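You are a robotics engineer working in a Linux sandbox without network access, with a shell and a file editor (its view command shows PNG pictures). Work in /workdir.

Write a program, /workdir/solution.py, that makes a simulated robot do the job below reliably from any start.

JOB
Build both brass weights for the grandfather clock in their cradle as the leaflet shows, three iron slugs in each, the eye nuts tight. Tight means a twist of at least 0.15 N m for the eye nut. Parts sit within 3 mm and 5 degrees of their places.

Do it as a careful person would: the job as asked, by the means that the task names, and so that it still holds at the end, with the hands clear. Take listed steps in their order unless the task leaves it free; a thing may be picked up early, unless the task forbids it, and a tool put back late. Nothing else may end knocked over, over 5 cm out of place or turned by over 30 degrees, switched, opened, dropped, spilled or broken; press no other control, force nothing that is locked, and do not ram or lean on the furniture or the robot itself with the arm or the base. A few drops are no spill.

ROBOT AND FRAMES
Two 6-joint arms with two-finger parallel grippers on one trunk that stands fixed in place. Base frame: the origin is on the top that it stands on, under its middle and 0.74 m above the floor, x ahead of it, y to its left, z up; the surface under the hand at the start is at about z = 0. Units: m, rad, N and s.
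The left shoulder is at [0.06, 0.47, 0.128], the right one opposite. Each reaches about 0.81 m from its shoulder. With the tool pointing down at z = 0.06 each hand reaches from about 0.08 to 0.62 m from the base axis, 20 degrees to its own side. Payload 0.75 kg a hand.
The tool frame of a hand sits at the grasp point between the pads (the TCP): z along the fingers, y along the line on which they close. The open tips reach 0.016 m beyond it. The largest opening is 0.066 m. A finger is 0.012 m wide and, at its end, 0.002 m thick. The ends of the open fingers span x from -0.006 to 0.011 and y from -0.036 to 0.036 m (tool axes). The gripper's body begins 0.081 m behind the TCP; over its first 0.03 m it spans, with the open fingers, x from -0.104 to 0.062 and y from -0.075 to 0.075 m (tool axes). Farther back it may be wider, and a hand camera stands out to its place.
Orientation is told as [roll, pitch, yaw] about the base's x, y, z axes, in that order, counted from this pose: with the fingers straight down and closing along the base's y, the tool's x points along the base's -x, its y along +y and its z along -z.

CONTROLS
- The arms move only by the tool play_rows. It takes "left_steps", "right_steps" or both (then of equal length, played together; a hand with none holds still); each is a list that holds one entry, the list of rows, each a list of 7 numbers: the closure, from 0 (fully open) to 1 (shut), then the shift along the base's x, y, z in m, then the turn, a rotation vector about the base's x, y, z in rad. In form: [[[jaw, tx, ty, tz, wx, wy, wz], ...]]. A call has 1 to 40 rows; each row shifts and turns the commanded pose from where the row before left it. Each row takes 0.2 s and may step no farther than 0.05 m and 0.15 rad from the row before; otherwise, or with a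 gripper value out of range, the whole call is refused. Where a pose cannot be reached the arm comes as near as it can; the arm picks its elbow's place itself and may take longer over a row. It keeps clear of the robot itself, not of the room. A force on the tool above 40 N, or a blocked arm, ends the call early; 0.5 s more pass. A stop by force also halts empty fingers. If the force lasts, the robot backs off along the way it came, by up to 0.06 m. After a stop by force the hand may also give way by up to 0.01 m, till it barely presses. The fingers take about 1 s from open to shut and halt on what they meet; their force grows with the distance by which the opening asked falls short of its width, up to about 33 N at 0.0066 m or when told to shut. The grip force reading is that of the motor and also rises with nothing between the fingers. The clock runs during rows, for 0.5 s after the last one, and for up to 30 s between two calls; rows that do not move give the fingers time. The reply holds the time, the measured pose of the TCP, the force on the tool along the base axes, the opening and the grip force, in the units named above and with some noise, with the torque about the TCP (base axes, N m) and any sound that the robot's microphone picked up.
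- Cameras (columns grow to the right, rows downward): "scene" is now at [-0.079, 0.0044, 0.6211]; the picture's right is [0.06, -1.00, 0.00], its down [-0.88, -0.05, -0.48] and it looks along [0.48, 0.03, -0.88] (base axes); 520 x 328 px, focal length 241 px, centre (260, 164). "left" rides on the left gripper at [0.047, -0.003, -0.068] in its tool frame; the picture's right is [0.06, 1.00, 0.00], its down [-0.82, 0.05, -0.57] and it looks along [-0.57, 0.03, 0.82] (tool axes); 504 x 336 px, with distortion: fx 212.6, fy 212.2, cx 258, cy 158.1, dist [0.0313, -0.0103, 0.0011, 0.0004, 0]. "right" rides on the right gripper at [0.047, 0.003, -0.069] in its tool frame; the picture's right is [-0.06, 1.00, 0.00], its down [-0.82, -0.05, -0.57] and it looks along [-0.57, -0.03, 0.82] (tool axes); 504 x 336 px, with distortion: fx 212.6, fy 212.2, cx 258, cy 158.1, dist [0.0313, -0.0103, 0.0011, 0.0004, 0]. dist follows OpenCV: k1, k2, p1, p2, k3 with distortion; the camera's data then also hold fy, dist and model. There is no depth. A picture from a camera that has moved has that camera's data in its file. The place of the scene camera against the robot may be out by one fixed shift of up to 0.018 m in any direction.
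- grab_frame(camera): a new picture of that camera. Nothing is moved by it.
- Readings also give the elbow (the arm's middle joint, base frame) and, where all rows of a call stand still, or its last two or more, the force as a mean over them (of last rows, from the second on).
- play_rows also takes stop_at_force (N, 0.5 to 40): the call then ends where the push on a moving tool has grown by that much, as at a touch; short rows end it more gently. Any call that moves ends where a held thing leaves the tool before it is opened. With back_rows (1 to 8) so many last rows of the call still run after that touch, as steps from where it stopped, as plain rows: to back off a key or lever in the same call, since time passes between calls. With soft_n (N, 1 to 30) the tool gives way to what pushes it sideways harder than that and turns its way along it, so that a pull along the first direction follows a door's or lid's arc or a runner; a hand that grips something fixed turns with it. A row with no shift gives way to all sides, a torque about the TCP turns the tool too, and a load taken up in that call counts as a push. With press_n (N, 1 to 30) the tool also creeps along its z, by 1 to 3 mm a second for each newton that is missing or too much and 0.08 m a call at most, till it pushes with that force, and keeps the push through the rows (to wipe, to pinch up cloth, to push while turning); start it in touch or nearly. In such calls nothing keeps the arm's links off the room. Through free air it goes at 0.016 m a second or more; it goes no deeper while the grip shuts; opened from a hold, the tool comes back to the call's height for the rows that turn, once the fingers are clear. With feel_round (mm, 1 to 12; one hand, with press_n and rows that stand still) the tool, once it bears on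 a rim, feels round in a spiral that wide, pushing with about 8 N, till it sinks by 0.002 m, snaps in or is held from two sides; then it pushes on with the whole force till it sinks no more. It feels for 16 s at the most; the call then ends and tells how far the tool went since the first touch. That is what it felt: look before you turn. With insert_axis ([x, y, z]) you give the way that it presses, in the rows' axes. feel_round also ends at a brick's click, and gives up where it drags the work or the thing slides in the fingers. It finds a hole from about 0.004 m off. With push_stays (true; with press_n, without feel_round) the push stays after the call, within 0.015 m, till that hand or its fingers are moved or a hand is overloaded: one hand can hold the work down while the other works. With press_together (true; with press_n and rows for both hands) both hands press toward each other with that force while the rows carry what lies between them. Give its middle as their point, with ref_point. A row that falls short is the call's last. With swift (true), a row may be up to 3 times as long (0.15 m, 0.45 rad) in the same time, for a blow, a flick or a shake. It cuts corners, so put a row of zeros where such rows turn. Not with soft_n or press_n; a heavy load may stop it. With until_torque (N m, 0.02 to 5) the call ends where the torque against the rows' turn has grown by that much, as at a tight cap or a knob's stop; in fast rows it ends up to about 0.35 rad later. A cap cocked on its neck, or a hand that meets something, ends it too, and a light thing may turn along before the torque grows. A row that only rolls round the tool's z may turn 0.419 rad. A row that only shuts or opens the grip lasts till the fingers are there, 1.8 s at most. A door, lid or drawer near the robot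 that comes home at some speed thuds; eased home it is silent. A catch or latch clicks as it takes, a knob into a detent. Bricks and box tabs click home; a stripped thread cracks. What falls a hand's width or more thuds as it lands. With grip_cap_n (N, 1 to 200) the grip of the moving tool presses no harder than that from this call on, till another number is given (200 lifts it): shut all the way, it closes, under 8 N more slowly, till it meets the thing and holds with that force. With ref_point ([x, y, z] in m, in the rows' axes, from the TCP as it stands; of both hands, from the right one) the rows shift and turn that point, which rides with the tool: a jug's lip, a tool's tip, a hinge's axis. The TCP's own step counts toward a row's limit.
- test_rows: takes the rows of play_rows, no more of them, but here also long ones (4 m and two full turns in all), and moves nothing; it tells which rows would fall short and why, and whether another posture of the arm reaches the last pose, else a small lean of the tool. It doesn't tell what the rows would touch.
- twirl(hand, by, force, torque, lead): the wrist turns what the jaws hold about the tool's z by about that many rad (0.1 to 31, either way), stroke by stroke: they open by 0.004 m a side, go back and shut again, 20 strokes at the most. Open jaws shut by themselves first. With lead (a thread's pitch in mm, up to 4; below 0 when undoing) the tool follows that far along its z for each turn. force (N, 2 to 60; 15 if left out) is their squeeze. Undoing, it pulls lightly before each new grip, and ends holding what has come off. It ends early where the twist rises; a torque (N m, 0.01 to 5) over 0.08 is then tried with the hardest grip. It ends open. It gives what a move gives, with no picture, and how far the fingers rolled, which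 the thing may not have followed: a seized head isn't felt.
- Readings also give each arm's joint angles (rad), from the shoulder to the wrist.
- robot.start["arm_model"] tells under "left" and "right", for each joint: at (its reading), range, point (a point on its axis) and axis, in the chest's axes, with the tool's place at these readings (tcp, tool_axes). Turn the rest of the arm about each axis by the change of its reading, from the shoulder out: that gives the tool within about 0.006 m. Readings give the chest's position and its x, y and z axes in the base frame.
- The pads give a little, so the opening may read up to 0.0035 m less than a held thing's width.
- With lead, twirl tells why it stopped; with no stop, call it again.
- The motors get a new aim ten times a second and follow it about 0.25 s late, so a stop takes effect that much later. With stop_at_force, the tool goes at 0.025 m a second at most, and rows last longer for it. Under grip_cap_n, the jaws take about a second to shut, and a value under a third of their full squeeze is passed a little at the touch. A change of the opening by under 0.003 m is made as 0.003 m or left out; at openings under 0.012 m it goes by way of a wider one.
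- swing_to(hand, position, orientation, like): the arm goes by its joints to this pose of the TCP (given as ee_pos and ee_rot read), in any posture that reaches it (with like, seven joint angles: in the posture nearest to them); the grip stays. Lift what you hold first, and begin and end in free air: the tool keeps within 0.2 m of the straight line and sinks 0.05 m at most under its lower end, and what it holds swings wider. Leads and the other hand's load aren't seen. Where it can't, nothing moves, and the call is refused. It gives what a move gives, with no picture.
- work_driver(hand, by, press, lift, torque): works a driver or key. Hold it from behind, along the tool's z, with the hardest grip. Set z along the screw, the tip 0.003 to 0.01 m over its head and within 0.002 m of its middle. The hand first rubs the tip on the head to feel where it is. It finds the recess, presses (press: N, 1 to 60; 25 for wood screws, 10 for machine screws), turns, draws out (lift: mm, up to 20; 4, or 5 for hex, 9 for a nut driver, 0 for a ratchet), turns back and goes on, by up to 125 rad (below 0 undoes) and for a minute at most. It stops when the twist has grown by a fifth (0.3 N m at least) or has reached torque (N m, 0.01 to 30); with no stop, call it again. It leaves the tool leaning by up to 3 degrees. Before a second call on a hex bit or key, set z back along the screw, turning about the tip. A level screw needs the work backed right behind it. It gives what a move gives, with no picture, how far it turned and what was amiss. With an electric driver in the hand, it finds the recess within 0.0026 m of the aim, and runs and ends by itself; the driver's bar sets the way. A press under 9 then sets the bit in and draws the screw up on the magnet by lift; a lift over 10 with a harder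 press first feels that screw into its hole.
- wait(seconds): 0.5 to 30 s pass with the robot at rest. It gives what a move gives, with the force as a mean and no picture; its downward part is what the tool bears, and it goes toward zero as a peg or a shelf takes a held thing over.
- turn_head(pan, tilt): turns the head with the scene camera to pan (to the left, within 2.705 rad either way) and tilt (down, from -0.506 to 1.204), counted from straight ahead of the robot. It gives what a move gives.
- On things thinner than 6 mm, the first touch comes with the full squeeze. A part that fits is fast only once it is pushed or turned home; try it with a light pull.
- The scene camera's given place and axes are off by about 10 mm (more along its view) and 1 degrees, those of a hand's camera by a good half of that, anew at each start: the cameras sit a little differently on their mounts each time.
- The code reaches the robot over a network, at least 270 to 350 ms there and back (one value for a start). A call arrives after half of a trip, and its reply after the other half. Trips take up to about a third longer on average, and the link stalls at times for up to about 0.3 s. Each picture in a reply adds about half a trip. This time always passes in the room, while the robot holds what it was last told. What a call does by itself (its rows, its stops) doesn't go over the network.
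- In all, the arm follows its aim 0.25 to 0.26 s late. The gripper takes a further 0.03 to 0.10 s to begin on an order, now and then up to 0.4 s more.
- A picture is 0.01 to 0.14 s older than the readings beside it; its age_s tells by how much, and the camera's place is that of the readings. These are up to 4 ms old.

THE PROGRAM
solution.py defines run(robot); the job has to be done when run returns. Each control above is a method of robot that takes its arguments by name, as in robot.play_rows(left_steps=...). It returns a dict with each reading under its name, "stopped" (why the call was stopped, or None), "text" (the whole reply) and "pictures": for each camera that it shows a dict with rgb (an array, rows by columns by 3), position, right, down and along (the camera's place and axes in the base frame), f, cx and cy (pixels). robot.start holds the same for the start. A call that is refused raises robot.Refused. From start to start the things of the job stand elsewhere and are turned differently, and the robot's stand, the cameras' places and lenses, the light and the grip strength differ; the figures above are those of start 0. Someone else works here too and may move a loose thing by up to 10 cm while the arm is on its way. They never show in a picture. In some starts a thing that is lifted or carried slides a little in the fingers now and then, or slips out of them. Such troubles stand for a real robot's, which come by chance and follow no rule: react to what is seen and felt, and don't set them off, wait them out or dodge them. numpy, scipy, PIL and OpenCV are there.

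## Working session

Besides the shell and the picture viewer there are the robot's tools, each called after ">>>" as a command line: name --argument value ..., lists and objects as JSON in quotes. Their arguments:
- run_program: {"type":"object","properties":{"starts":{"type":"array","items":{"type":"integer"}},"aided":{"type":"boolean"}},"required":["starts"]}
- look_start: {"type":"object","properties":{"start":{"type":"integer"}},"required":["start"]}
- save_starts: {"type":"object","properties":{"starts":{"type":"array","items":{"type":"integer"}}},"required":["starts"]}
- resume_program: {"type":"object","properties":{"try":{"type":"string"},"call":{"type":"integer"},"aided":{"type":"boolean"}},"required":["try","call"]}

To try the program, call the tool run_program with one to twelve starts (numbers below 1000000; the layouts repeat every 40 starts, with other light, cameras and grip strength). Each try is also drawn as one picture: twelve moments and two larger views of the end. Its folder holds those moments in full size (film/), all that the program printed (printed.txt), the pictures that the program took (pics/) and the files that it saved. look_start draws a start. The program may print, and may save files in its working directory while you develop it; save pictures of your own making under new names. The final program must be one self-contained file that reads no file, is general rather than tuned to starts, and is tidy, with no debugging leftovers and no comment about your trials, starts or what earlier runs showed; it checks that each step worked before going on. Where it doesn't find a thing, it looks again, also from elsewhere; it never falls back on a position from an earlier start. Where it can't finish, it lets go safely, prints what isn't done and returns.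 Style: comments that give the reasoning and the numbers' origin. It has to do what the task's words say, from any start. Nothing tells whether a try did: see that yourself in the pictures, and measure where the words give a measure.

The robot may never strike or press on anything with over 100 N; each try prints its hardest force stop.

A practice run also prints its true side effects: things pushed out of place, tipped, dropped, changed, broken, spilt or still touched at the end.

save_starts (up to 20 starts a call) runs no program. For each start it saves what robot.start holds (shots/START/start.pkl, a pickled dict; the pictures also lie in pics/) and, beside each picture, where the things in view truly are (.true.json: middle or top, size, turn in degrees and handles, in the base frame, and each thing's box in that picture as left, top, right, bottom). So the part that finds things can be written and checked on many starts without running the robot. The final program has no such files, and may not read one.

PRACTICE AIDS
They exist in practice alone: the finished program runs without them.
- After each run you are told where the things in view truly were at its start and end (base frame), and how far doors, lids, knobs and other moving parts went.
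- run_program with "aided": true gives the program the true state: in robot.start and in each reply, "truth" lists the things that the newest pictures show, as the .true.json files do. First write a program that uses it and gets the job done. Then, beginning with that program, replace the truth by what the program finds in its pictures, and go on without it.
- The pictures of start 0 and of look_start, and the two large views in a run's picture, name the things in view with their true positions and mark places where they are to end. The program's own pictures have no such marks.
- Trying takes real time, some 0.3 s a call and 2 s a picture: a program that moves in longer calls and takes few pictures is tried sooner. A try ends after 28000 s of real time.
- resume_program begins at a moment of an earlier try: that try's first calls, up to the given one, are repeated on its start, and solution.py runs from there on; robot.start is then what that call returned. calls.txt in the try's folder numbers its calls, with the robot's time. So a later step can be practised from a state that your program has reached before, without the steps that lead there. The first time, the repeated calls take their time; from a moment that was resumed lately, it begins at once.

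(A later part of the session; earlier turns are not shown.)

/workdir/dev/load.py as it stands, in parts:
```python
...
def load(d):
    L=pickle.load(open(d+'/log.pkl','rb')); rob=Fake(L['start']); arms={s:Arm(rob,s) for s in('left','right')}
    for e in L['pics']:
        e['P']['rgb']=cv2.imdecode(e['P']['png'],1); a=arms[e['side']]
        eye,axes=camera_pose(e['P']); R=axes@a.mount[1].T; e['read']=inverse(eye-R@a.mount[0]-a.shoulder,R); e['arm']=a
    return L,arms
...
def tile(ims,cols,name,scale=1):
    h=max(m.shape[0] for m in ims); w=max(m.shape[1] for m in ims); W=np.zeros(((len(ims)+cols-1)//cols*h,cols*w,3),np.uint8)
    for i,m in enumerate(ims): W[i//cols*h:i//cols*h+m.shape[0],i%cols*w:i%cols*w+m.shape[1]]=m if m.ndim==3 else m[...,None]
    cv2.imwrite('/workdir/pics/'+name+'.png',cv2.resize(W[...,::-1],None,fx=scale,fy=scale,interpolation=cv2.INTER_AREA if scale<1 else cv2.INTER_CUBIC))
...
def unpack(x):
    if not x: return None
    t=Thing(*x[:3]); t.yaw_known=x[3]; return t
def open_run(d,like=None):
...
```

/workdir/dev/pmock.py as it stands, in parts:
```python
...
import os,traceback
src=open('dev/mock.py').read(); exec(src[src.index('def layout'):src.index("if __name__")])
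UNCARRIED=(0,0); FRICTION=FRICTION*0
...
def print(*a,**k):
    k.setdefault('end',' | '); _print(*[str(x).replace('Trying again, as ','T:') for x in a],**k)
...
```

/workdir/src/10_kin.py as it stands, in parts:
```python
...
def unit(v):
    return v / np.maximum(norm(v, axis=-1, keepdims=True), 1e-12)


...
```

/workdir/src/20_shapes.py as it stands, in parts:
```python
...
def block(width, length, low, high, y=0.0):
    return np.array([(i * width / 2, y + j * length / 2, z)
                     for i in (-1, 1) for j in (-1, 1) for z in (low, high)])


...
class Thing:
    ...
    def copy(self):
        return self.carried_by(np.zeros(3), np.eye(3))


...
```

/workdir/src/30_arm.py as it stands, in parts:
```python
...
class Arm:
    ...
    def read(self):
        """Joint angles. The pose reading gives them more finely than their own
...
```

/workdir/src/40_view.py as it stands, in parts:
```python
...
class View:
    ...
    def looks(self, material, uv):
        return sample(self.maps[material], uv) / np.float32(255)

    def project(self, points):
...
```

```bash
cd /workdir; sed 's/^if __name__/_g=Job.give_up_grip\ndef g(j,a): _print("from",sys._getframe(1).f_code.co_name,end=";"); _g(j,a)\nJob.give_up_grip=g\nif __name__/' dev/pmock.py > /tmp/pm2.py; (OMP_NUM_THREADS=1 timeout 560 python /tmp/pm2.py $(seq 0 2 39) 2>&1 | grep -o "from [a-z_]*" | sort | uniq -c) & (OMP_NUM_THREADS=1 timeout 560 python /tmp/pm2.py $(seq 1 2 39) 2>&1 | grep -o "from [a-z_]*" | sort | uniq -c); wait; grep -n "def fitting_scores" -A22 src/60_plan.py; grep -n "def match_grips" -A22 src/60_plan.py; cat src/*.py | cmp - solution.py && echo same; cp -r src bak/src_k
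```

```text
      2 from put_on
      6 from put_on
235:    def fitting_scores(self, arm, index):
236-        """Scores of the grips for putting the next part on a weight."""
237-        kind, height = STEPS[self.steps[index]]
238-        return self.grip_scores(arm, Thing(kind, self.seat(index, height), self.cradle.R), self.beneath(index))
239-
240-    def free_spots(self, room, without=()):
241-        """Free places on the table before the robot."""
242-        spots = self.ground[(np.abs(self.ground[:, 0] - 0.28) < 0.26) & (np.abs(self.ground[:, 1]) < 0.4)]
243-        return spots[gaps(spots + 0.015 * UP, np.array([room]), self.obstacles(without)) > 0]
244-
245-    def dragging(self, arm, thing, hole, end):
246-        """The best way to set the shut fingertips into a hole of a thing and to
247-        draw it to a spot: the score, and the tool's pose in the hole."""
248-        tilt = np.repeat(rad([0, 15, -15, 30, -30, 42, -42]), 18)
249-        R = attitude(np.tile(SPINS[::2], 7), tilt)
250-        # The lower corner of the 0.012 m wide tips goes to the hole's middle.
251-        p = hole - FINGERTIP * R[..., 2] - (PAD_MIDDLE + 0.006 * np.sin(tilt))[:, None] * R[..., 0]
252-        rises = np.outer([1, 0.65, 0.3], DRAG_RISE * UP)
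253-        way = np.vstack([rises, np.outer(np.linspace(0, 1, 6), end - hole), end - hole + rises[::-1]])
254-        q = arm.joints(p[:, None] + way, R[:, None])
255-        hand, postures = hand_spheres(0), np.nan_to_num(q)
256-        centres, radii = arm.spheres(postures, hand)
257-        room = gaps(centres, radii, self.obstacles([thing]))
106:def match_grips(pick, put, part, into_socket):
107-    """Scores for carrying a part with each grip and spin. A round part can be
108-    put down facing any way. A spindle fits its socket in four ways only, and as
109-    long as its boss has not been seen it should be possible to meet any."""
110-    if not into_socket:
111-        reach = put.max(1, keepdims=True)
112-    else:
113-        quarters = put.reshape(len(put), 4, -1).max(1)
114-        if part.yaw_known:
115-            reach = np.tile(np.minimum(quarters, np.roll(quarters, 1, 1)), 4)
116-        else:
117-            reach = np.maximum(quarters, 0).mean(1, keepdims=True)
118-    return np.minimum(pick, reach) * (1 + 0.1 * np.maximum(pick, reach))
119-
120-
121-class Scene:
122-    """What is known to be on the table, and what the arms can do among it."""
123-
124-    def __init__(self, fixtures, loose, table):
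125-        self.fixtures, self.loose = fixtures, loose
126-        self.cradle, self.board, self.board_home = *fixtures[:2], fixtures[1].copy()
127-        self.steps = [0, 0]  # how far each weight has got
128-        self.stacks = [[], []]
same
```

>>> run_program --starts '[397,408,414,421,432,439]' --aided false

```text
start 397: the program ran to its end; ended at 1832 s after 950 calls; force stops 0; side effects: none; picture: runs/048_start397/film.png
truly, at the start (base frame, m): weight spindle middle [0.359, 0.482, 0.076], turned 26.0 degrees; iron slug middle [0.273, 0.221, 0.021], turned 158.0 degrees; iron slug middle [0.525, 0.163, 0.021], turned 91.0 degrees; iron slug middle [0.266, 0.373, 0.021], turned 3.0 degrees; brass shell middle [0.472, -0.076, 0.069], turned 31.0 degrees; brass top middle [0.313, -0.145, 0.008], turned -176.0 degrees; weight spindle middle [0.504, 0.017, 0.087], turned -26.0 degrees; iron slug middle [0.181, 0.234, 0.021], turned -56.0 degrees; iron slug middle [0.221, 0.464, 0.021], turned 169.0 degrees; iron slug middle [0.201, 0.087, 0.021], turned -83.0 degrees; brass shell middle [0.15, -0.119, 0.069], turned 72.0 degrees; brass top middle [0.217, -0.376, 0.008], turned -39.0 degrees; eye nut middle [0.337, -0.257, 0.006], turned 155.0 degrees; eye nut middle [0.246, -0.102, 0.006], turned 91.0 degrees; parts board middle [0.438, 0.35, 0.009], turned -73.0 degrees; leaflet middle [0.671, 0.022, 0.133], turned -89.0 degrees
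truly, at the end (base frame, m): weight spindle middle [0.38, 0.09, 0.097], turned -94.0 degrees; brass shell middle [0.38, -0.03, 0.098], turned 7.0 degrees; brass top middle [0.381, -0.03, 0.168], turned 81.0 degrees; weight spindle middle [0.38, -0.03, 0.097], turned -3.0 degrees; brass shell middle [0.38, 0.09, 0.098], turned 98.0 degrees; brass top middle [0.38, 0.09, 0.168], turned 79.0 degrees; eye nut middle [0.38, -0.03, 0.197], turned 163.0 degrees; eye nut middle [0.38, 0.09, 0.197], turned 81.0 degrees; parts board middle [0.438, 0.35, 0.009], turned -73.0 degrees
Trying again, as the right arm was stopped: stopped in row 3 (right hand): the held thing left the tool; the commanded pose is now the measured one.
Nut 1 took 0.39 N m.
Nut 2 took 0.37 N m.
Weight 1: done.
Weight 2: done.

start 408: the program ran to its end; ended at 1927 s after 1002 calls; force stops 0; side effects: none; picture: runs/048_start408/film.png
truly, at the start (base frame, m): weight spindle middle [0.694, 0.171, 0.087], turned 23.0 degrees; iron slug middle [0.175, 0.327, 0.021], turned -16.0 degrees; iron slug middle [0.6, 0.389, 0.021], turned 79.0 degrees; iron slug middle [0.257, -0.143, 0.021], turned -43.0 degrees; brass shell middle [0.434, -0.168, 0.069], turned -117.0 degrees; brass top middle [0.267, -0.236, 0.008], turned -19.0 degrees; weight spindle middle [0.492, 0.421, 0.087], turned -61.0 degrees; iron slug middle [0.071, 0.113, 0.021], turned -10.0 degrees; iron slug middle [0.458, -0.042, 0.021], turned 9.0 degrees; iron slug middle [0.272, 0.028, 0.021], turned -51.0 degrees; brass shell middle [0.262, -0.346, 0.069], turned 59.0 degrees; brass top middle [0.384, -0.477, 0.008], turned -129.0 degrees; eye nut middle [0.523, -0.138, 0.006], turned 67.0 degrees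; eye nut middle [0.168, -0.019, 0.006], turned -64.0 degrees; parts board middle [0.49, 0.26, 0.009], turned -90.0 degrees; leaflet middle [0.677, -0.099, 0.133], turned -90.0 degrees
truly, at the end (base frame, m): weight spindle middle [0.38, -0.08, 0.097], turned 176.0 degrees; brass shell middle [0.38, 0.04, 0.098], turned 145.0 degrees; brass top middle [0.38, 0.04, 0.168], turned 104.0 degrees; weight spindle middle [0.38, 0.04, 0.097], turned 86.0 degrees; brass shell middle [0.38, -0.08, 0.098], turned -89.0 degrees; brass top middle [0.38, -0.08, 0.168], turned 144.0 degrees; eye nut middle [0.38, 0.04, 0.197], turned 62.0 degrees; eye nut middle [0.38, -0.08, 0.197], turned -2.0 degrees; parts board middle [0.49, 0.26, 0.009], turned -90.0 degrees
Trying again, as the spindle has slipped in the fingers.
Trying again, as the spindle needs another grip.
Trying again, as the shell stuck 4 mm above its place.
Nut 1 took 0.59 N m.
Nut 2 took 0.39 N m.
Weight 1: done.
Weight 2: done.

start 414: the program ran to its end; ended at 1991 s after 1000 calls; force stops 0; side effects: none; picture: runs/048_start414/film.png
truly, at the start (base frame, m): weight spindle middle [0.491, 0.382, 0.087], turned 2.0 degrees; iron slug middle [0.043, 0.264, 0.021], turned -47.0 degrees; iron slug middle [0.436, -0.027, 0.021], turned 64.0 degrees; iron slug middle [0.239, 0.07, 0.021], turned 66.0 degrees; brass shell middle [0.392, -0.209, 0.069], turned -6.0 degrees; brass top middle [0.294, -0.226, 0.008], turned 92.0 degrees; weight spindle middle [0.457, 0.089, 0.087], turned 78.0 degrees; iron slug middle [0.272, 0.418, 0.021], turned -50.0 degrees; iron slug middle [0.253, 0.186, 0.021], turned -4.0 degrees; iron slug middle [0.332, 0.269, 0.021], turned 115.0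 degrees; brass shell middle [0.477, -0.155, 0.069], turned 157.0 degrees; brass top middle [0.075, -0.313, 0.008], turned -151.0 degrees; eye nut middle [0.135, -0.106, 0.006], turned 103.0 degrees; eye nut middle [0.409, -0.316, 0.006], turned 152.0 degrees; parts board middle [0.44, 0.21, 0.009], turned -90.0 degrees; leaflet middle [0.634, -0.07, 0.133], turned -90.0 degrees
truly, at the end (base frame, m): weight spindle middle [0.33, -0.13, 0.097], turned -94.0 degrees; brass shell middle [0.331, -0.13, 0.098], turned -9.0 degrees; brass top middle [0.33, -0.13, 0.168], turned -11.0 degrees; brass shell middle [0.33, -0.01, 0.098], turned -142.0 degrees; brass top middle [0.33, -0.01, 0.168], turned -43.0 degrees; eye nut middle [0.33, -0.13, 0.197], turned 30.0 degrees; eye nut middle [0.33, -0.01, 0.197], turned 36.0 degrees; parts board middle [0.44, 0.21, 0.009], turned -90.0 degrees
Trying again, as the spindle has slipped in the fingers.
Trying again, as the spindle needs another grip.
Trying again, as a spindle is not where it was.
Trying again, as the spindle has slipped in the fingers.
Trying again, as the top stuck 8 mm above its place.
Nut 1 took 0.38 N m.
Nut 2 took 0.38 N m.
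Weight 1: done.
Weight 2: done.

start 421: the program ran to its end; ended at 1809 s after 923 calls; force stops 0; side effects: none; picture: runs/048_start421/film.png
truly, at the start (base frame, m): weight spindle middle [0.455, 0.007, 0.087], turned 29.0 degrees; iron slug middle [0.112, 0.092, 0.021], turned -128.0 degrees; iron slug middle [0.151, 0.35, 0.021], turned 41.0 degrees; iron slug middle [0.231, 0.332, 0.021], turned -95.0 degrees; brass shell middle [0.256, 0.046, 0.069], turned 168.0 degrees; brass top middle [0.199, -0.053, 0.008], turned -33.0 degrees; weight spindle middle [0.383, 0.459, 0.087], turned -4.0 degrees; iron slug middle [0.554, 0.369, 0.021], turned -57.0 degrees; iron slug middle [0.263, 0.167, 0.021], turned -156.0 degrees; iron slug middle [0.139, 0.228, 0.021], turned -84.0 degrees; brass shell middle [0.326, -0.279, 0.069], turned 135.0 degrees; brass top middle [0.029, -0.204, 0.008], turned 39.0 degrees; eye nut middle [0.221, -0.275, 0.006], turned 139.0 degrees; eye nut middle [0.385, -0.154, 0.006], turned 51.0 degrees; parts board middle [0.44, 0.31, 0.009], turned -90.0 degrees
truly, at the end (base frame, m): brass shell middle [0.33, 0.09, 0.098], turned 147.0 degrees; brass top middle [0.33, 0.09, 0.168], turned -15.0 degrees; weight spindle middle [0.33, -0.03, 0.097], turned -4.0 degrees; brass shell middle [0.33, -0.03, 0.098], turned -108.0 degrees; brass top middle [0.33, -0.03, 0.168], turned -122.0 degrees; eye nut middle [0.33, 0.09, 0.197], turned 65.0 degrees; eye nut middle [0.33, -0.03, 0.197], turned 157.0 degrees; parts board middle [0.44, 0.31, 0.009], turned -90.0 degrees
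Trying again, as a slug is not where it was.
Nut 1 took 0.37 N m.
Nut 2 took 0.38 N m.
Weight 1: done.
Weight 2: done.

start 432: the program ran to its end; ended at 2010 s after 796 calls; force stops 0; side effects: none; picture: runs/048_start432/film.png
truly, at the start (base frame, m): weight spindle middle [0.173, 0.159, 0.087], turned 45.0 degrees; iron slug middle [0.142, 0.278, 0.021], turned 177.0 degrees; iron slug middle [0.309, 0.048, 0.021], turned -151.0 degrees; iron slug middle [0.219, 0.052, 0.021], turned -39.0 degrees; brass shell middle [0.48, -0.093, 0.069], turned -12.0 degrees; brass top middle [0.184, -0.276, 0.008], turned 49.0 degrees; weight spindle middle [0.473, 0.043, 0.087], turned 21.0 degrees; iron slug middle [0.187, 0.365, 0.021], turned -90.0 degrees; iron slug middle [0.462, 0.486, 0.021], turned -60.0 degrees; iron slug middle [0.307, 0.189, 0.021], turned 52.0 degrees; brass shell middle [0.325, -0.288, 0.069], turned 31.0 degrees; brass top middle [0.456, -0.178, 0.008], turned -76.0 degrees; eye nut middle [0.679, -0.317, 0.006], turned 98.0 degrees; eye nut middle [0.324, -0.123, 0.006], turned -164.0 degrees; parts board middle [0.49, 0.26, 0.009], turned -90.0 degrees; leaflet middle [0.639, 0.007, 0.133], turned -90.0 degrees
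truly, at the end (base frame, m): weight spindle middle [0.38, -0.08, 0.097], turned 89.0 degrees; iron slug middle [0.381, 0.039, 0.138], turned 162.0 degrees; brass shell middle [0.38, -0.08, 0.098], turned 6.0 degrees; brass top middle [0.38, -0.08, 0.169], turned -92.0 degrees; weight spindle middle [0.38, 0.04, 0.097], turned -90.0 degrees; brass shell middle [0.381, 0.039, 0.098], turned 127.0 degrees; brass top middle [0.489, -0.124, 0.008], turned -76.0 degrees; eye nut middle [0.526, -0.394, 0.006], turned 83.0 degrees; eye nut middle [0.284, -0.211, 0.006], turned -152.0 degrees; parts board middle [0.49, 0.26, 0.009], turned -90.0 degrees
Trying again, as the top is not between the fingers.
Trying again, as no top can be reached.
Trying again, as no top can be reached.
Trying again, as no top can be reached.
Trying again, as no top can be reached.
Trying again, as no top can be reached.
Trying again, as no top can be reached.
Trying again, as no top can be reached.
Trying again, as no top can be reached.
Trying again, as no top can be reached.
Trying again, as no top can be reached.
Trying again, as no top can be reached.
Trying again, as a top cannot be reached after all.
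Giving up, as a top cannot be reached after all.
Weight 1: not done: nut.
Weight 2: not done: top, nut.

start 439: the program ran to its end; ended at 1912 s after 989 calls; force stops 0; side effects: none; picture: runs/048_start439/film.png
truly, at the start (base frame, m): weight spindle middle [0.231, 0.22, 0.087], turned 35.0 degrees; iron slug middle [0.071, 0.117, 0.021], turned -43.0 degrees; iron slug middle [0.373, 0.142, 0.021], turned -60.0 degrees; iron slug middle [0.226, 0.413, 0.021], turned -30.0 degrees; brass shell middle [0.178, -0.367, 0.069], turned -55.0 degrees; brass top middle [0.438, -0.354, 0.008], turned -81.0 degrees; weight spindle middle [0.518, 0.383, 0.087], turned -132.0 degrees; iron slug middle [0.598, 0.229, 0.021], turned 63.0 degrees; iron slug middle [0.258, -0.105, 0.021], turned 120.0 degrees; iron slug middle [0.244, 0.093, 0.021], turned -50.0 degrees; brass shell middle [0.46, -0.156, 0.069], turned 124.0 degrees; brass top middle [0.449, -0.453, 0.008], turned 20.0 degrees; eye nut middle [0.434, -0.248, 0.006], turned 165.0 degrees; eye nut middle [0.159, -0.156, 0.006], turned -29.0 degrees; parts board middle [0.49, 0.21, 0.009], turned -90.0 degrees
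truly, at the end (base frame, m): weight spindle middle [0.38, -0.01, 0.097], turned -94.0 degrees; brass shell middle [0.381, -0.13, 0.098], turned 62.0 degrees; brass top middle [0.38, -0.13, 0.168], turned -54.0 degrees; weight spindle middle [0.38, -0.13, 0.097], turned 176.0 degrees; brass shell middle [0.38, -0.01, 0.098], turned 53.0 degrees; brass top middle [0.38, -0.01, 0.168], turned -65.0 degrees; eye nut middle [0.38, -0.13, 0.197], turned 166.0 degrees; eye nut middle [0.38, -0.01, 0.197], turned 37.0 degrees
Nut 1 took 0.54 N m.
Trying again, as the nut's eye is not between the fingers.
Nut 2 took 0.61 N m.
Weight 1: done.
Weight 2: done.
```

```bash
cd /workdir; cat src/*.py | cmp - solution.py && echo same; cp solution.py bak/solution_k.py; sed -n 48,105p src/60_plan.py; sed -n 121,186p src/60_plan.py; sed -n 228,262p src/60_plan.py; sed -n 150,196p src/20_shapes.py
```

```text
same
def carrying_poses(held, p, R):
    """Tool poses that bring a held part to the place p with the axes R."""
    tool = R @ held.R.T
    return p - tool @ held.p, tool


def own_gap(centres, radii):
    """Room between a hand and its own upper arm."""
    apart = norm(centres[..., :-10, None, :] - centres[..., None, -3:, :], axis=-1)
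    return (apart - radii[:-10, None] - radii[-3:]).min((-1, -2))


def base_gap(arm, q, hand):
    """Room between the spheres of a hand and the arm's base. The robot stops some
    0.005 m short of it, and goes by its readings in this, not by the true angles."""
    _, _, p, R = links(q - arm.errors[:6])
    centres = arm.shoulder + p[..., None, :] + hand[:, :3] @ np.swapaxes(R, -1, -2)
    return gaps(centres, hand[:, 3], ARM_BASES).min(-1) - 0.005


def arm_gap(centres, radii, arm, q):
    """Room between spheres and an arm at these joint angles."""
    theirs, sizes = arm.spheres(q, arm.in_tool())
    square = (centres**2).sum(-1)[..., None] + (theirs**2).sum(-1) - 2 * centres @ theirs.T
    return (np.sqrt(np.maximum(square, 0)) - sizes).min(-1) - radii


def room_round(arm, q, in_tool, solids, others):
    """Room round an arm at joint angles q, with the other arm at any of 'others'."""
    centres, radii = arm.spheres(q, in_tool)
    gap = gaps(centres, radii, solids + [TABLE])
    for theirs in others:
        gap = np.minimum(gap, arm_gap(centres, radii, arm.other, theirs) - 0.025)
    return np.min([gap.min(-1), own_gap(centres, radii) + 0.02, base_gap(arm, q, in_tool[:HAND_SPHERES])], 0)


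def way_points(arm, goal, count):
    """Postures to go by: folded ones, those that the arm came by, then random
    ones. These lie close to either end, or above it and the more turned and
    drawn in the farther from it."""
    but_waist = np.arange(6) > 0
    ends, like = np.array([arm.q, goal]), RANDOM.integers(2, size=count)
    p, R = arm.pose(ends[like])
    spread = RANDOM.uniform(0, 1, count)
    about = turn(2, spread * (ends[1 - like, 0] - ends[like, 0] + RANDOM.normal(0, 0.3, count)))
    p = arm.shoulder + (about @ (p - arm.shoulder)[..., None])[..., 0]
    p += np.outer(np.sqrt(RANDOM.uniform(0, 1, count)) * np.maximum(0.32 - p[:, 2], 0.08), UP)
    p -= (np.sqrt(spread) * RANDOM.uniform(0, 0.45, count))[:, None] * (p - arm.shoulder) * [1, 1, 0]
    # A held part stays upright only by way of yaws between those at the ends.
    yaw = np.where(np.arange(count) % 2, spread * RANDOM.normal(0, 1, count), RANDOM.uniform(-np.pi, np.pi, count))
    above = arm.joints(p, turn(2, yaw) @ about @ R)
    close = ends[like] + spread[:, None] * RANDOM.normal(0, [0.15, 0.3, 0.3, 0.5, 0.4, 0.6], (count, 6))
    folded = above + RANDOM.uniform(0, 1, (count, 1)) * (PARK - above) * but_waist
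    nodes = RANDOM.permutation(np.vstack([above, folded, close[::2]]))
    nodes = np.vstack([PARK, ends + (PARK - ends) * but_waist, *arm.trail, nodes])
    return nodes[range_left(nodes) > 0]


class Scene:
    """What is known to be on the table, and what the arms can do among it."""

    def __init__(self, fixtures, loose, table):
        self.fixtures, self.loose = fixtures, loose
        self.cradle, self.board, self.board_home = *fixtures[:2], fixtures[1].copy()
        self.steps = [0, 0]  # how far each weight has got
        self.stacks = [[], []]
        self.doubtful = []  # room kept free round a part that has gone missing
        self.sparing = False  # whether the margins are cut, as a part is out of reach otherwise
        self.table = table
        self.ground = GRID[::8, ::8][ndimage.minimum_filter(table, 31)[::8, ::8]]  # well inside its edges

    def seat(self, index, height=0.0):
        return self.cradle.p + self.cradle.R[:, 1] * SOCKET_OFFSET * (2 * index - 1) + height * UP

    def set_steps(self, index, steps):
        self.steps[index] = steps
        self.stacks[index] = [Thing(f"stack {steps}", self.seat(index), self.cradle.R)] if steps else []

    def later(self, steps, without=None):
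        """The scene after so many steps, with the loose parts that are then left."""
        scene = copy.copy(self)
        scene.steps, scene.stacks, scene.doubtful = [0, 0], [[], []], []
        scene.loose = [part for part in self.loose if LAST_STEP[part.kind] >= steps and part is not without]
        for index in (0, 1):
            scene.set_steps(index, max(steps, self.steps[index]))
        return scene

    def beneath(self, index):
        return self.stacks[index] or [self.cradle]

    def needed(self):
        return Counter(kind for steps in self.steps for kind, _ in STEPS[steps:])

    def missing(self):
        """The kinds of part of which fewer are known than are still needed."""
        return list(self.needed() - Counter(part.kind for part in self.loose))

    def surplus(self):
        """The parts of a kind of which there seem to be too many."""
        kinds = Counter(part.kind for part in self.loose) - self.needed()
        return [part for part in self.loose if part.kind in kinds]

    def stray_hole(self):
        """If the board has been knocked aside: where the hole in it that has gone
        farthest is, and where it was. With both within 0.017 m the board is turned
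        by 22 degrees at most."""
        now, then = (board.p + BOARD_HOLES @ board.R.T for board in (self.board, self.board_home))
        if self.board.R[:, 1] @ self.board_home.R[:, 1] < 0:
            then = then[::-1]
        gone = norm(now - then, axis=1)
        return (now[gone.argmax()], then[gone.argmax()]) if gone.max() > 0.017 else None

    def things(self):
        return self.fixtures + self.loose + self.stacks[0] + self.stacks[1]

    def obstacles(self, without=()):
        # The window sill runs along behind the leaflet. A hand that went round
        # the back of the mast would hardly find its way home.
        sill = Solid(self.cradle.p + [0.65, 0, 0], (0.2, 2, 0.22))
        divide = Solid((-0.2, 0, 0.45), (0.2, 0, 0.3))
        lugs = Solid(self.cradle.p, (0.01, 0.134, 0.005), self.cradle.R)
        things = [thing for thing in self.things() if thing not in without]
        return solids_of(things) + MAST + ARM_BASES + [sill, divide, lugs] + self.doubtful

        return score.reshape(shape), rise.reshape(shape)

    def grip_scores(self, arm, part, beneath=()):
        p, R = grip_poses(part)
        p[~np.isin(SPINS, spins_of(part)) | (R[..., 2, 2] > -0.01)] = np.nan  # the fingers never point up
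        return self.columns(arm, part, p, R, beneath)[0]

    def fitting_scores(self, arm, index):
        """Scores of the grips for putting the next part on a weight."""
        kind, height = STEPS[self.steps[index]]
        return self.grip_scores(arm, Thing(kind, self.seat(index, height), self.cradle.R), self.beneath(index))

    def free_spots(self, room, without=()):
        """Free places on the table before the robot."""
        spots = self.ground[(np.abs(self.ground[:, 0] - 0.28) < 0.26) & (np.abs(self.ground[:, 1]) < 0.4)]
        return spots[gaps(spots + 0.015 * UP, np.array([room]), self.obstacles(without)) > 0]

    def dragging(self, arm, thing, hole, end):
        """The best way to set the shut fingertips into a hole of a thing and to
        draw it to a spot: the score, and the tool's pose in the hole."""
        tilt = np.repeat(rad([0, 15, -15, 30, -30, 42, -42]), 18)
        R = attitude(np.tile(SPINS[::2], 7), tilt)
        # The lower corner of the 0.012 m wide tips goes to the hole's middle.
        p = hole - FINGERTIP * R[..., 2] - (PAD_MIDDLE + 0.006 * np.sin(tilt))[:, None] * R[..., 0]
        rises = np.outer([1, 0.65, 0.3], DRAG_RISE * UP)
        way = np.vstack([rises, np.outer(np.linspace(0, 1, 6), end - hole), end - hole + rises[::-1]])
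        q = arm.joints(p[:, None] + way, R[:, None])
        hand, postures = hand_spheres(0), np.nan_to_num(q)
        centres, radii = arm.spheres(postures, hand)
        room = gaps(centres, radii, self.obstacles([thing]))
        room[..., :FINGER_SPHERES] += 0.005
        room = np.min([room.min(-1), own_gap(centres, radii), base_gap(arm, postures, hand)], 0)
        room[:, [0, -1]] = room_round(arm, postures[:, [0, -1]], hand_spheres(FULL_OPENING), self.obstacles(), [])
        score = np.minimum(np.minimum((room - 0.005) / 0.013, range_left(q) / 0.2).min(1), 1)
        score *= 1 - 0.5 * np.abs(tilt) - 0.08 * np.abs(postures[:, 3, 3])
        return thing

    def seen_from(self, p, R):
        return self.carried_by(-p @ R, R.T)

    def copy(self):
        return self.carried_by(np.zeros(3), np.eye(3))


def solids_of(things):
    return [solid for thing in things for solid in thing.solids()]


def top_of(things):
    return max([corners[:, 2].max() for thing in things for _, corners in thing.pieces()], default=0.0)


def hand_spheres(opening):
    """Spheres in the tool frame: the wedge-shaped fingers first, then the rail,
    the camera, the finger motor and the wrist."""
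    rows = []
    for z in (0.013, 0.006, -0.003, -0.014, -0.028, -0.045, -0.065):
        r = min(0.003 + 0.18 * (0.016 - z), 0.0135)
        rows += [(PAD_MIDDLE + i * r, j * (opening / 2 + r), z, 1.15 * r)
                 for i in (-1, 1) for j in (-1, 1)]
    rows += [(0, y, -0.092, 0.026) for y in (-0.054, -0.02, 0.02, 0.054)]
    rows += [(0.052, 0, -0.076, 0.013), (0.04, 0, -0.10, 0.02)]
    rows += [(x, y, -0.119, 0.024) for x in (-0.068, -0.091) for y in (-0.012, 0.012)]
    rows += [(0, 0, z, 0.037) for z in (-0.125, -0.16, -0.195)]
    return np.array(rows)


FINGER_SPHERES = 28
HAND_SPHERES = len(hand_spheres(0))


def gaps(centres, radii, solids):
    """Distance of each sphere from the nearest solid, exact up to 0.06 m."""
    best = np.full(centres.shape[:-1], 1.0)
    x, y, z = np.moveaxis(centres, -1, 0).copy()
    for solid in solids:
        box = np.abs(solid.R) @ solid.half + 0.06 + radii.max()
        near = ((np.abs(x - solid.centre[0]) < box[0]) & (np.abs(y - solid.centre[1]) < box[1])
                & (z - solid.centre[2] < box[2]))
        if near.any():
            best[near] = np.minimum(best[near], solid.distance(centres[near]))
    return best - radii
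```

View /workdir/runs/048_start432/film.png

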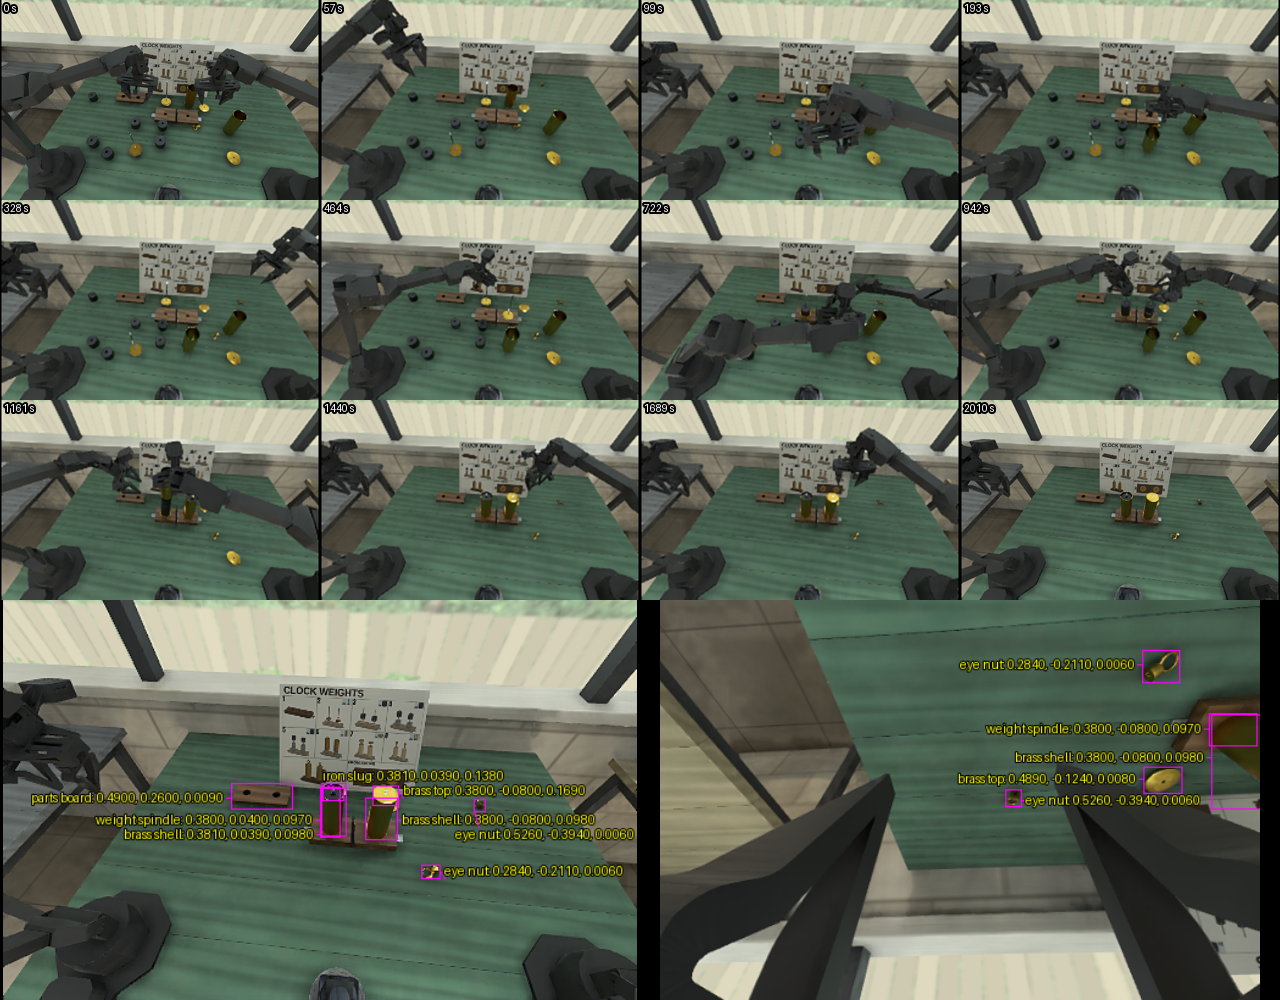

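```bash
cd /workdir; sed -n 202,241p src/50_find.py; grep -n "leaflet\|paper" src/*.py | cut -c1-170; cat > /tmp/lf.py <<'E'
exec(open('dev/load.py').read())
L=open_run('043_start263'); C=L['checks'][min(L['checks'])]; lf=unpack(C['fix'][2]); print(lf.p,lf.R[:,0]); print([t for e in L['pics'] for t in e['truth'] or [] if t['name']=='leaflet'][0])
ims=[]
cand=[]
for n in range(len(L['pics'])):
    v=L['view'](n); P=lf.p+block(0.193,0.42,0,0.265)@lf.R.T; uv=v.project(P); ok=(v.looks('free',uv)>.5).sum()
    side=abs(unit(lf.middle-v.eye)[1]); cand.append((ok*side,n))
for _,n in sorted(cand)[::-1][:6]:
    v=L['view'](n); m=cv2.resize(v.rgb,None,fx=1.5,fy=1.5,interpolation=cv2.INTER_CUBIC)
    for y in (-.21,.21):
        for a,b,c in (((-.0965,0),(0,.265),(255,0,255)),((.0965,0),(0,.265),(0,255,255)),((-.0965,0),(-.0965,.265),(255,0,0))):
            s=np.linspace(0,1,25)[:,None]; X=lf.p+((1-s)*[a[0],y,a[1]]+s*[b[0],y,b[1]])@lf.R.T
            for u in v.project(X):
                if np.isfinite(u).all(): cv2.circle(m,tuple(np.int32((u+.5)*1.5)),1,c,-1)
    ims.append(m[::-1,::-1].copy())
tile(ims,2,'dbg')
E
OMP_NUM_THREADS=1 python /tmp/lf.py
```

```text
def find_fixtures(views):
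    """The cradle, the parts board and the leaflet, or None. The two wooden
    blocks look much alike, so each is tried as the one that is found first."""
    plan, options = plan_of(views, 0.02), []
    for kinds in (("cradle", "board"), ("board", "cradle")):
        wood, blocks = plan["wood"], {}
        for kind in kinds:
            yaws = np.arange(-30, 31, 5) if kind == "cradle" else np.arange(-90, 90, 6)
            blocks[kind] = find_block(kind, wood, plan["table"] - plan["wood"], rad(yaws))[1]
            fit(views, [blocks[kind]], (7, 5, 3, 2))
            wood = wood - 2 * (blocks[kind].solids()[0].distance(GRID) < 0.01)
        options.append([blocks["cradle"], blocks["board"]])
    fixtures = max(options, key=lambda blocks: sum(support(views, thing)[0] for thing in blocks))
    if support(views, fixtures[0])[1] < 0.6 or support(views, fixtures[1])[1] < 0.3:
        return None
    # The leaflet stands behind the cradle, on the one large patch where no
    # view shows table.
    table = ramp(plan_of(views, 0.0)["table"], 0.1, 0.4)
    ahead = GRID[..., 0] - fixtures[0].p[0]
    zone = (ahead > 0.05) & (ahead < 0.45) & (np.abs(GRID[..., 1]) < 0.5)
    score, leaflet = find_block("leaflet", zone * (1 - table), table, rad(np.arange(-20, 21, 2)))
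    return fixtures + [leaflet] if score >= 1 else None


# How parts come to rest: the tilt of their axis, how far up it the middle of
# what touches the ground is, and the headings worth trying. The usual ways come
# first, then those of a part that has tipped over, then those of a part that
# leans on something, where the fit may change its tilt and height as well.
ANY_WAY = np.array([0.02, 0.02, 0.01, 0.2, 0.2, 0.5])
LYING = {"spindle": (100, 0.014), "slug": (90, 0.021), "shell": (90, 0.069), "nut": (103, 0.018)}
RESTING = [(ON_TABLE, [("slug", 0, 0.02, [0]), ("shell", 0, 0.01, [0]), ("top", 0, 0.01, [0]),
                       ("spindle", 0, 0.018, [0]), ("nut", *LYING["nut"], range(0, 360, 30))]),
           (ON_TABLE, [("spindle", 33, 0.014, range(0, 360, 15)), ("spindle", *LYING["spindle"], range(0, 360, 12)),
                       ("slug", *LYING["slug"], range(0, 180, 30)), ("shell", *LYING["shell"], range(0, 180, 15)),
                       ("nut", 0, 0.01, range(0, 180, 45))]),
           (ANY_WAY, [("spindle", 16, 0.016, range(0, 360, 45)), ("spindle", 50, 0.014, range(0, 360, 20)),
                      ("spindle", 72, 0.014, range(0, 360, 15)), ("spindle", 88, 0.014, range(0, 360, 15)),
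                      ("slug", 25, 0.02, range(0, 360, 60)), ("top", 25, 0.01, range(0, 360, 60)),
                      ("shell", 75, 0.069, range(0, 360, 20)), ("nut", 75, 0.018, range(0, 360, 45))])]

src/20_shapes.py:39:    "leaflet": [("paper", block(0.193, 0.42, 0, 0.265))],
src/20_shapes.py:43:# The leaflet's steps: what goes on, and how high its foot ends above the table.
src/50_find.py:203:    """The cradle, the parts board and the leaflet, or None. The two wooden
src/50_find.py:217:    # The leaflet stands behind the cradle, on the one large patch where no
src/50_find.py:222:    score, leaflet = find_block("leaflet", zone * (1 - table), table, rad(np.arange(-20, 21, 2)))
src/50_find.py:223:    return fixtures + [leaflet] if score >= 1 else None
src/60_plan.py:179:        # The window sill runs along behind the leaflet. A hand that went round
src/70_job.py:571:        """Put on one more part in the leaflet's order, or make that possible."""
[ 0.68 -0.01  0.  ] [ 0.9994 -0.0349  0.    ]
{'name': 'leaflet', 'centre': [0.678, -0.006, 0.133], 'size': [0.42, 0.193, 0.265], 'yaw': -90.0, 'tilt': 0, 'foot_top_z': [0.0, 0.265]}
```

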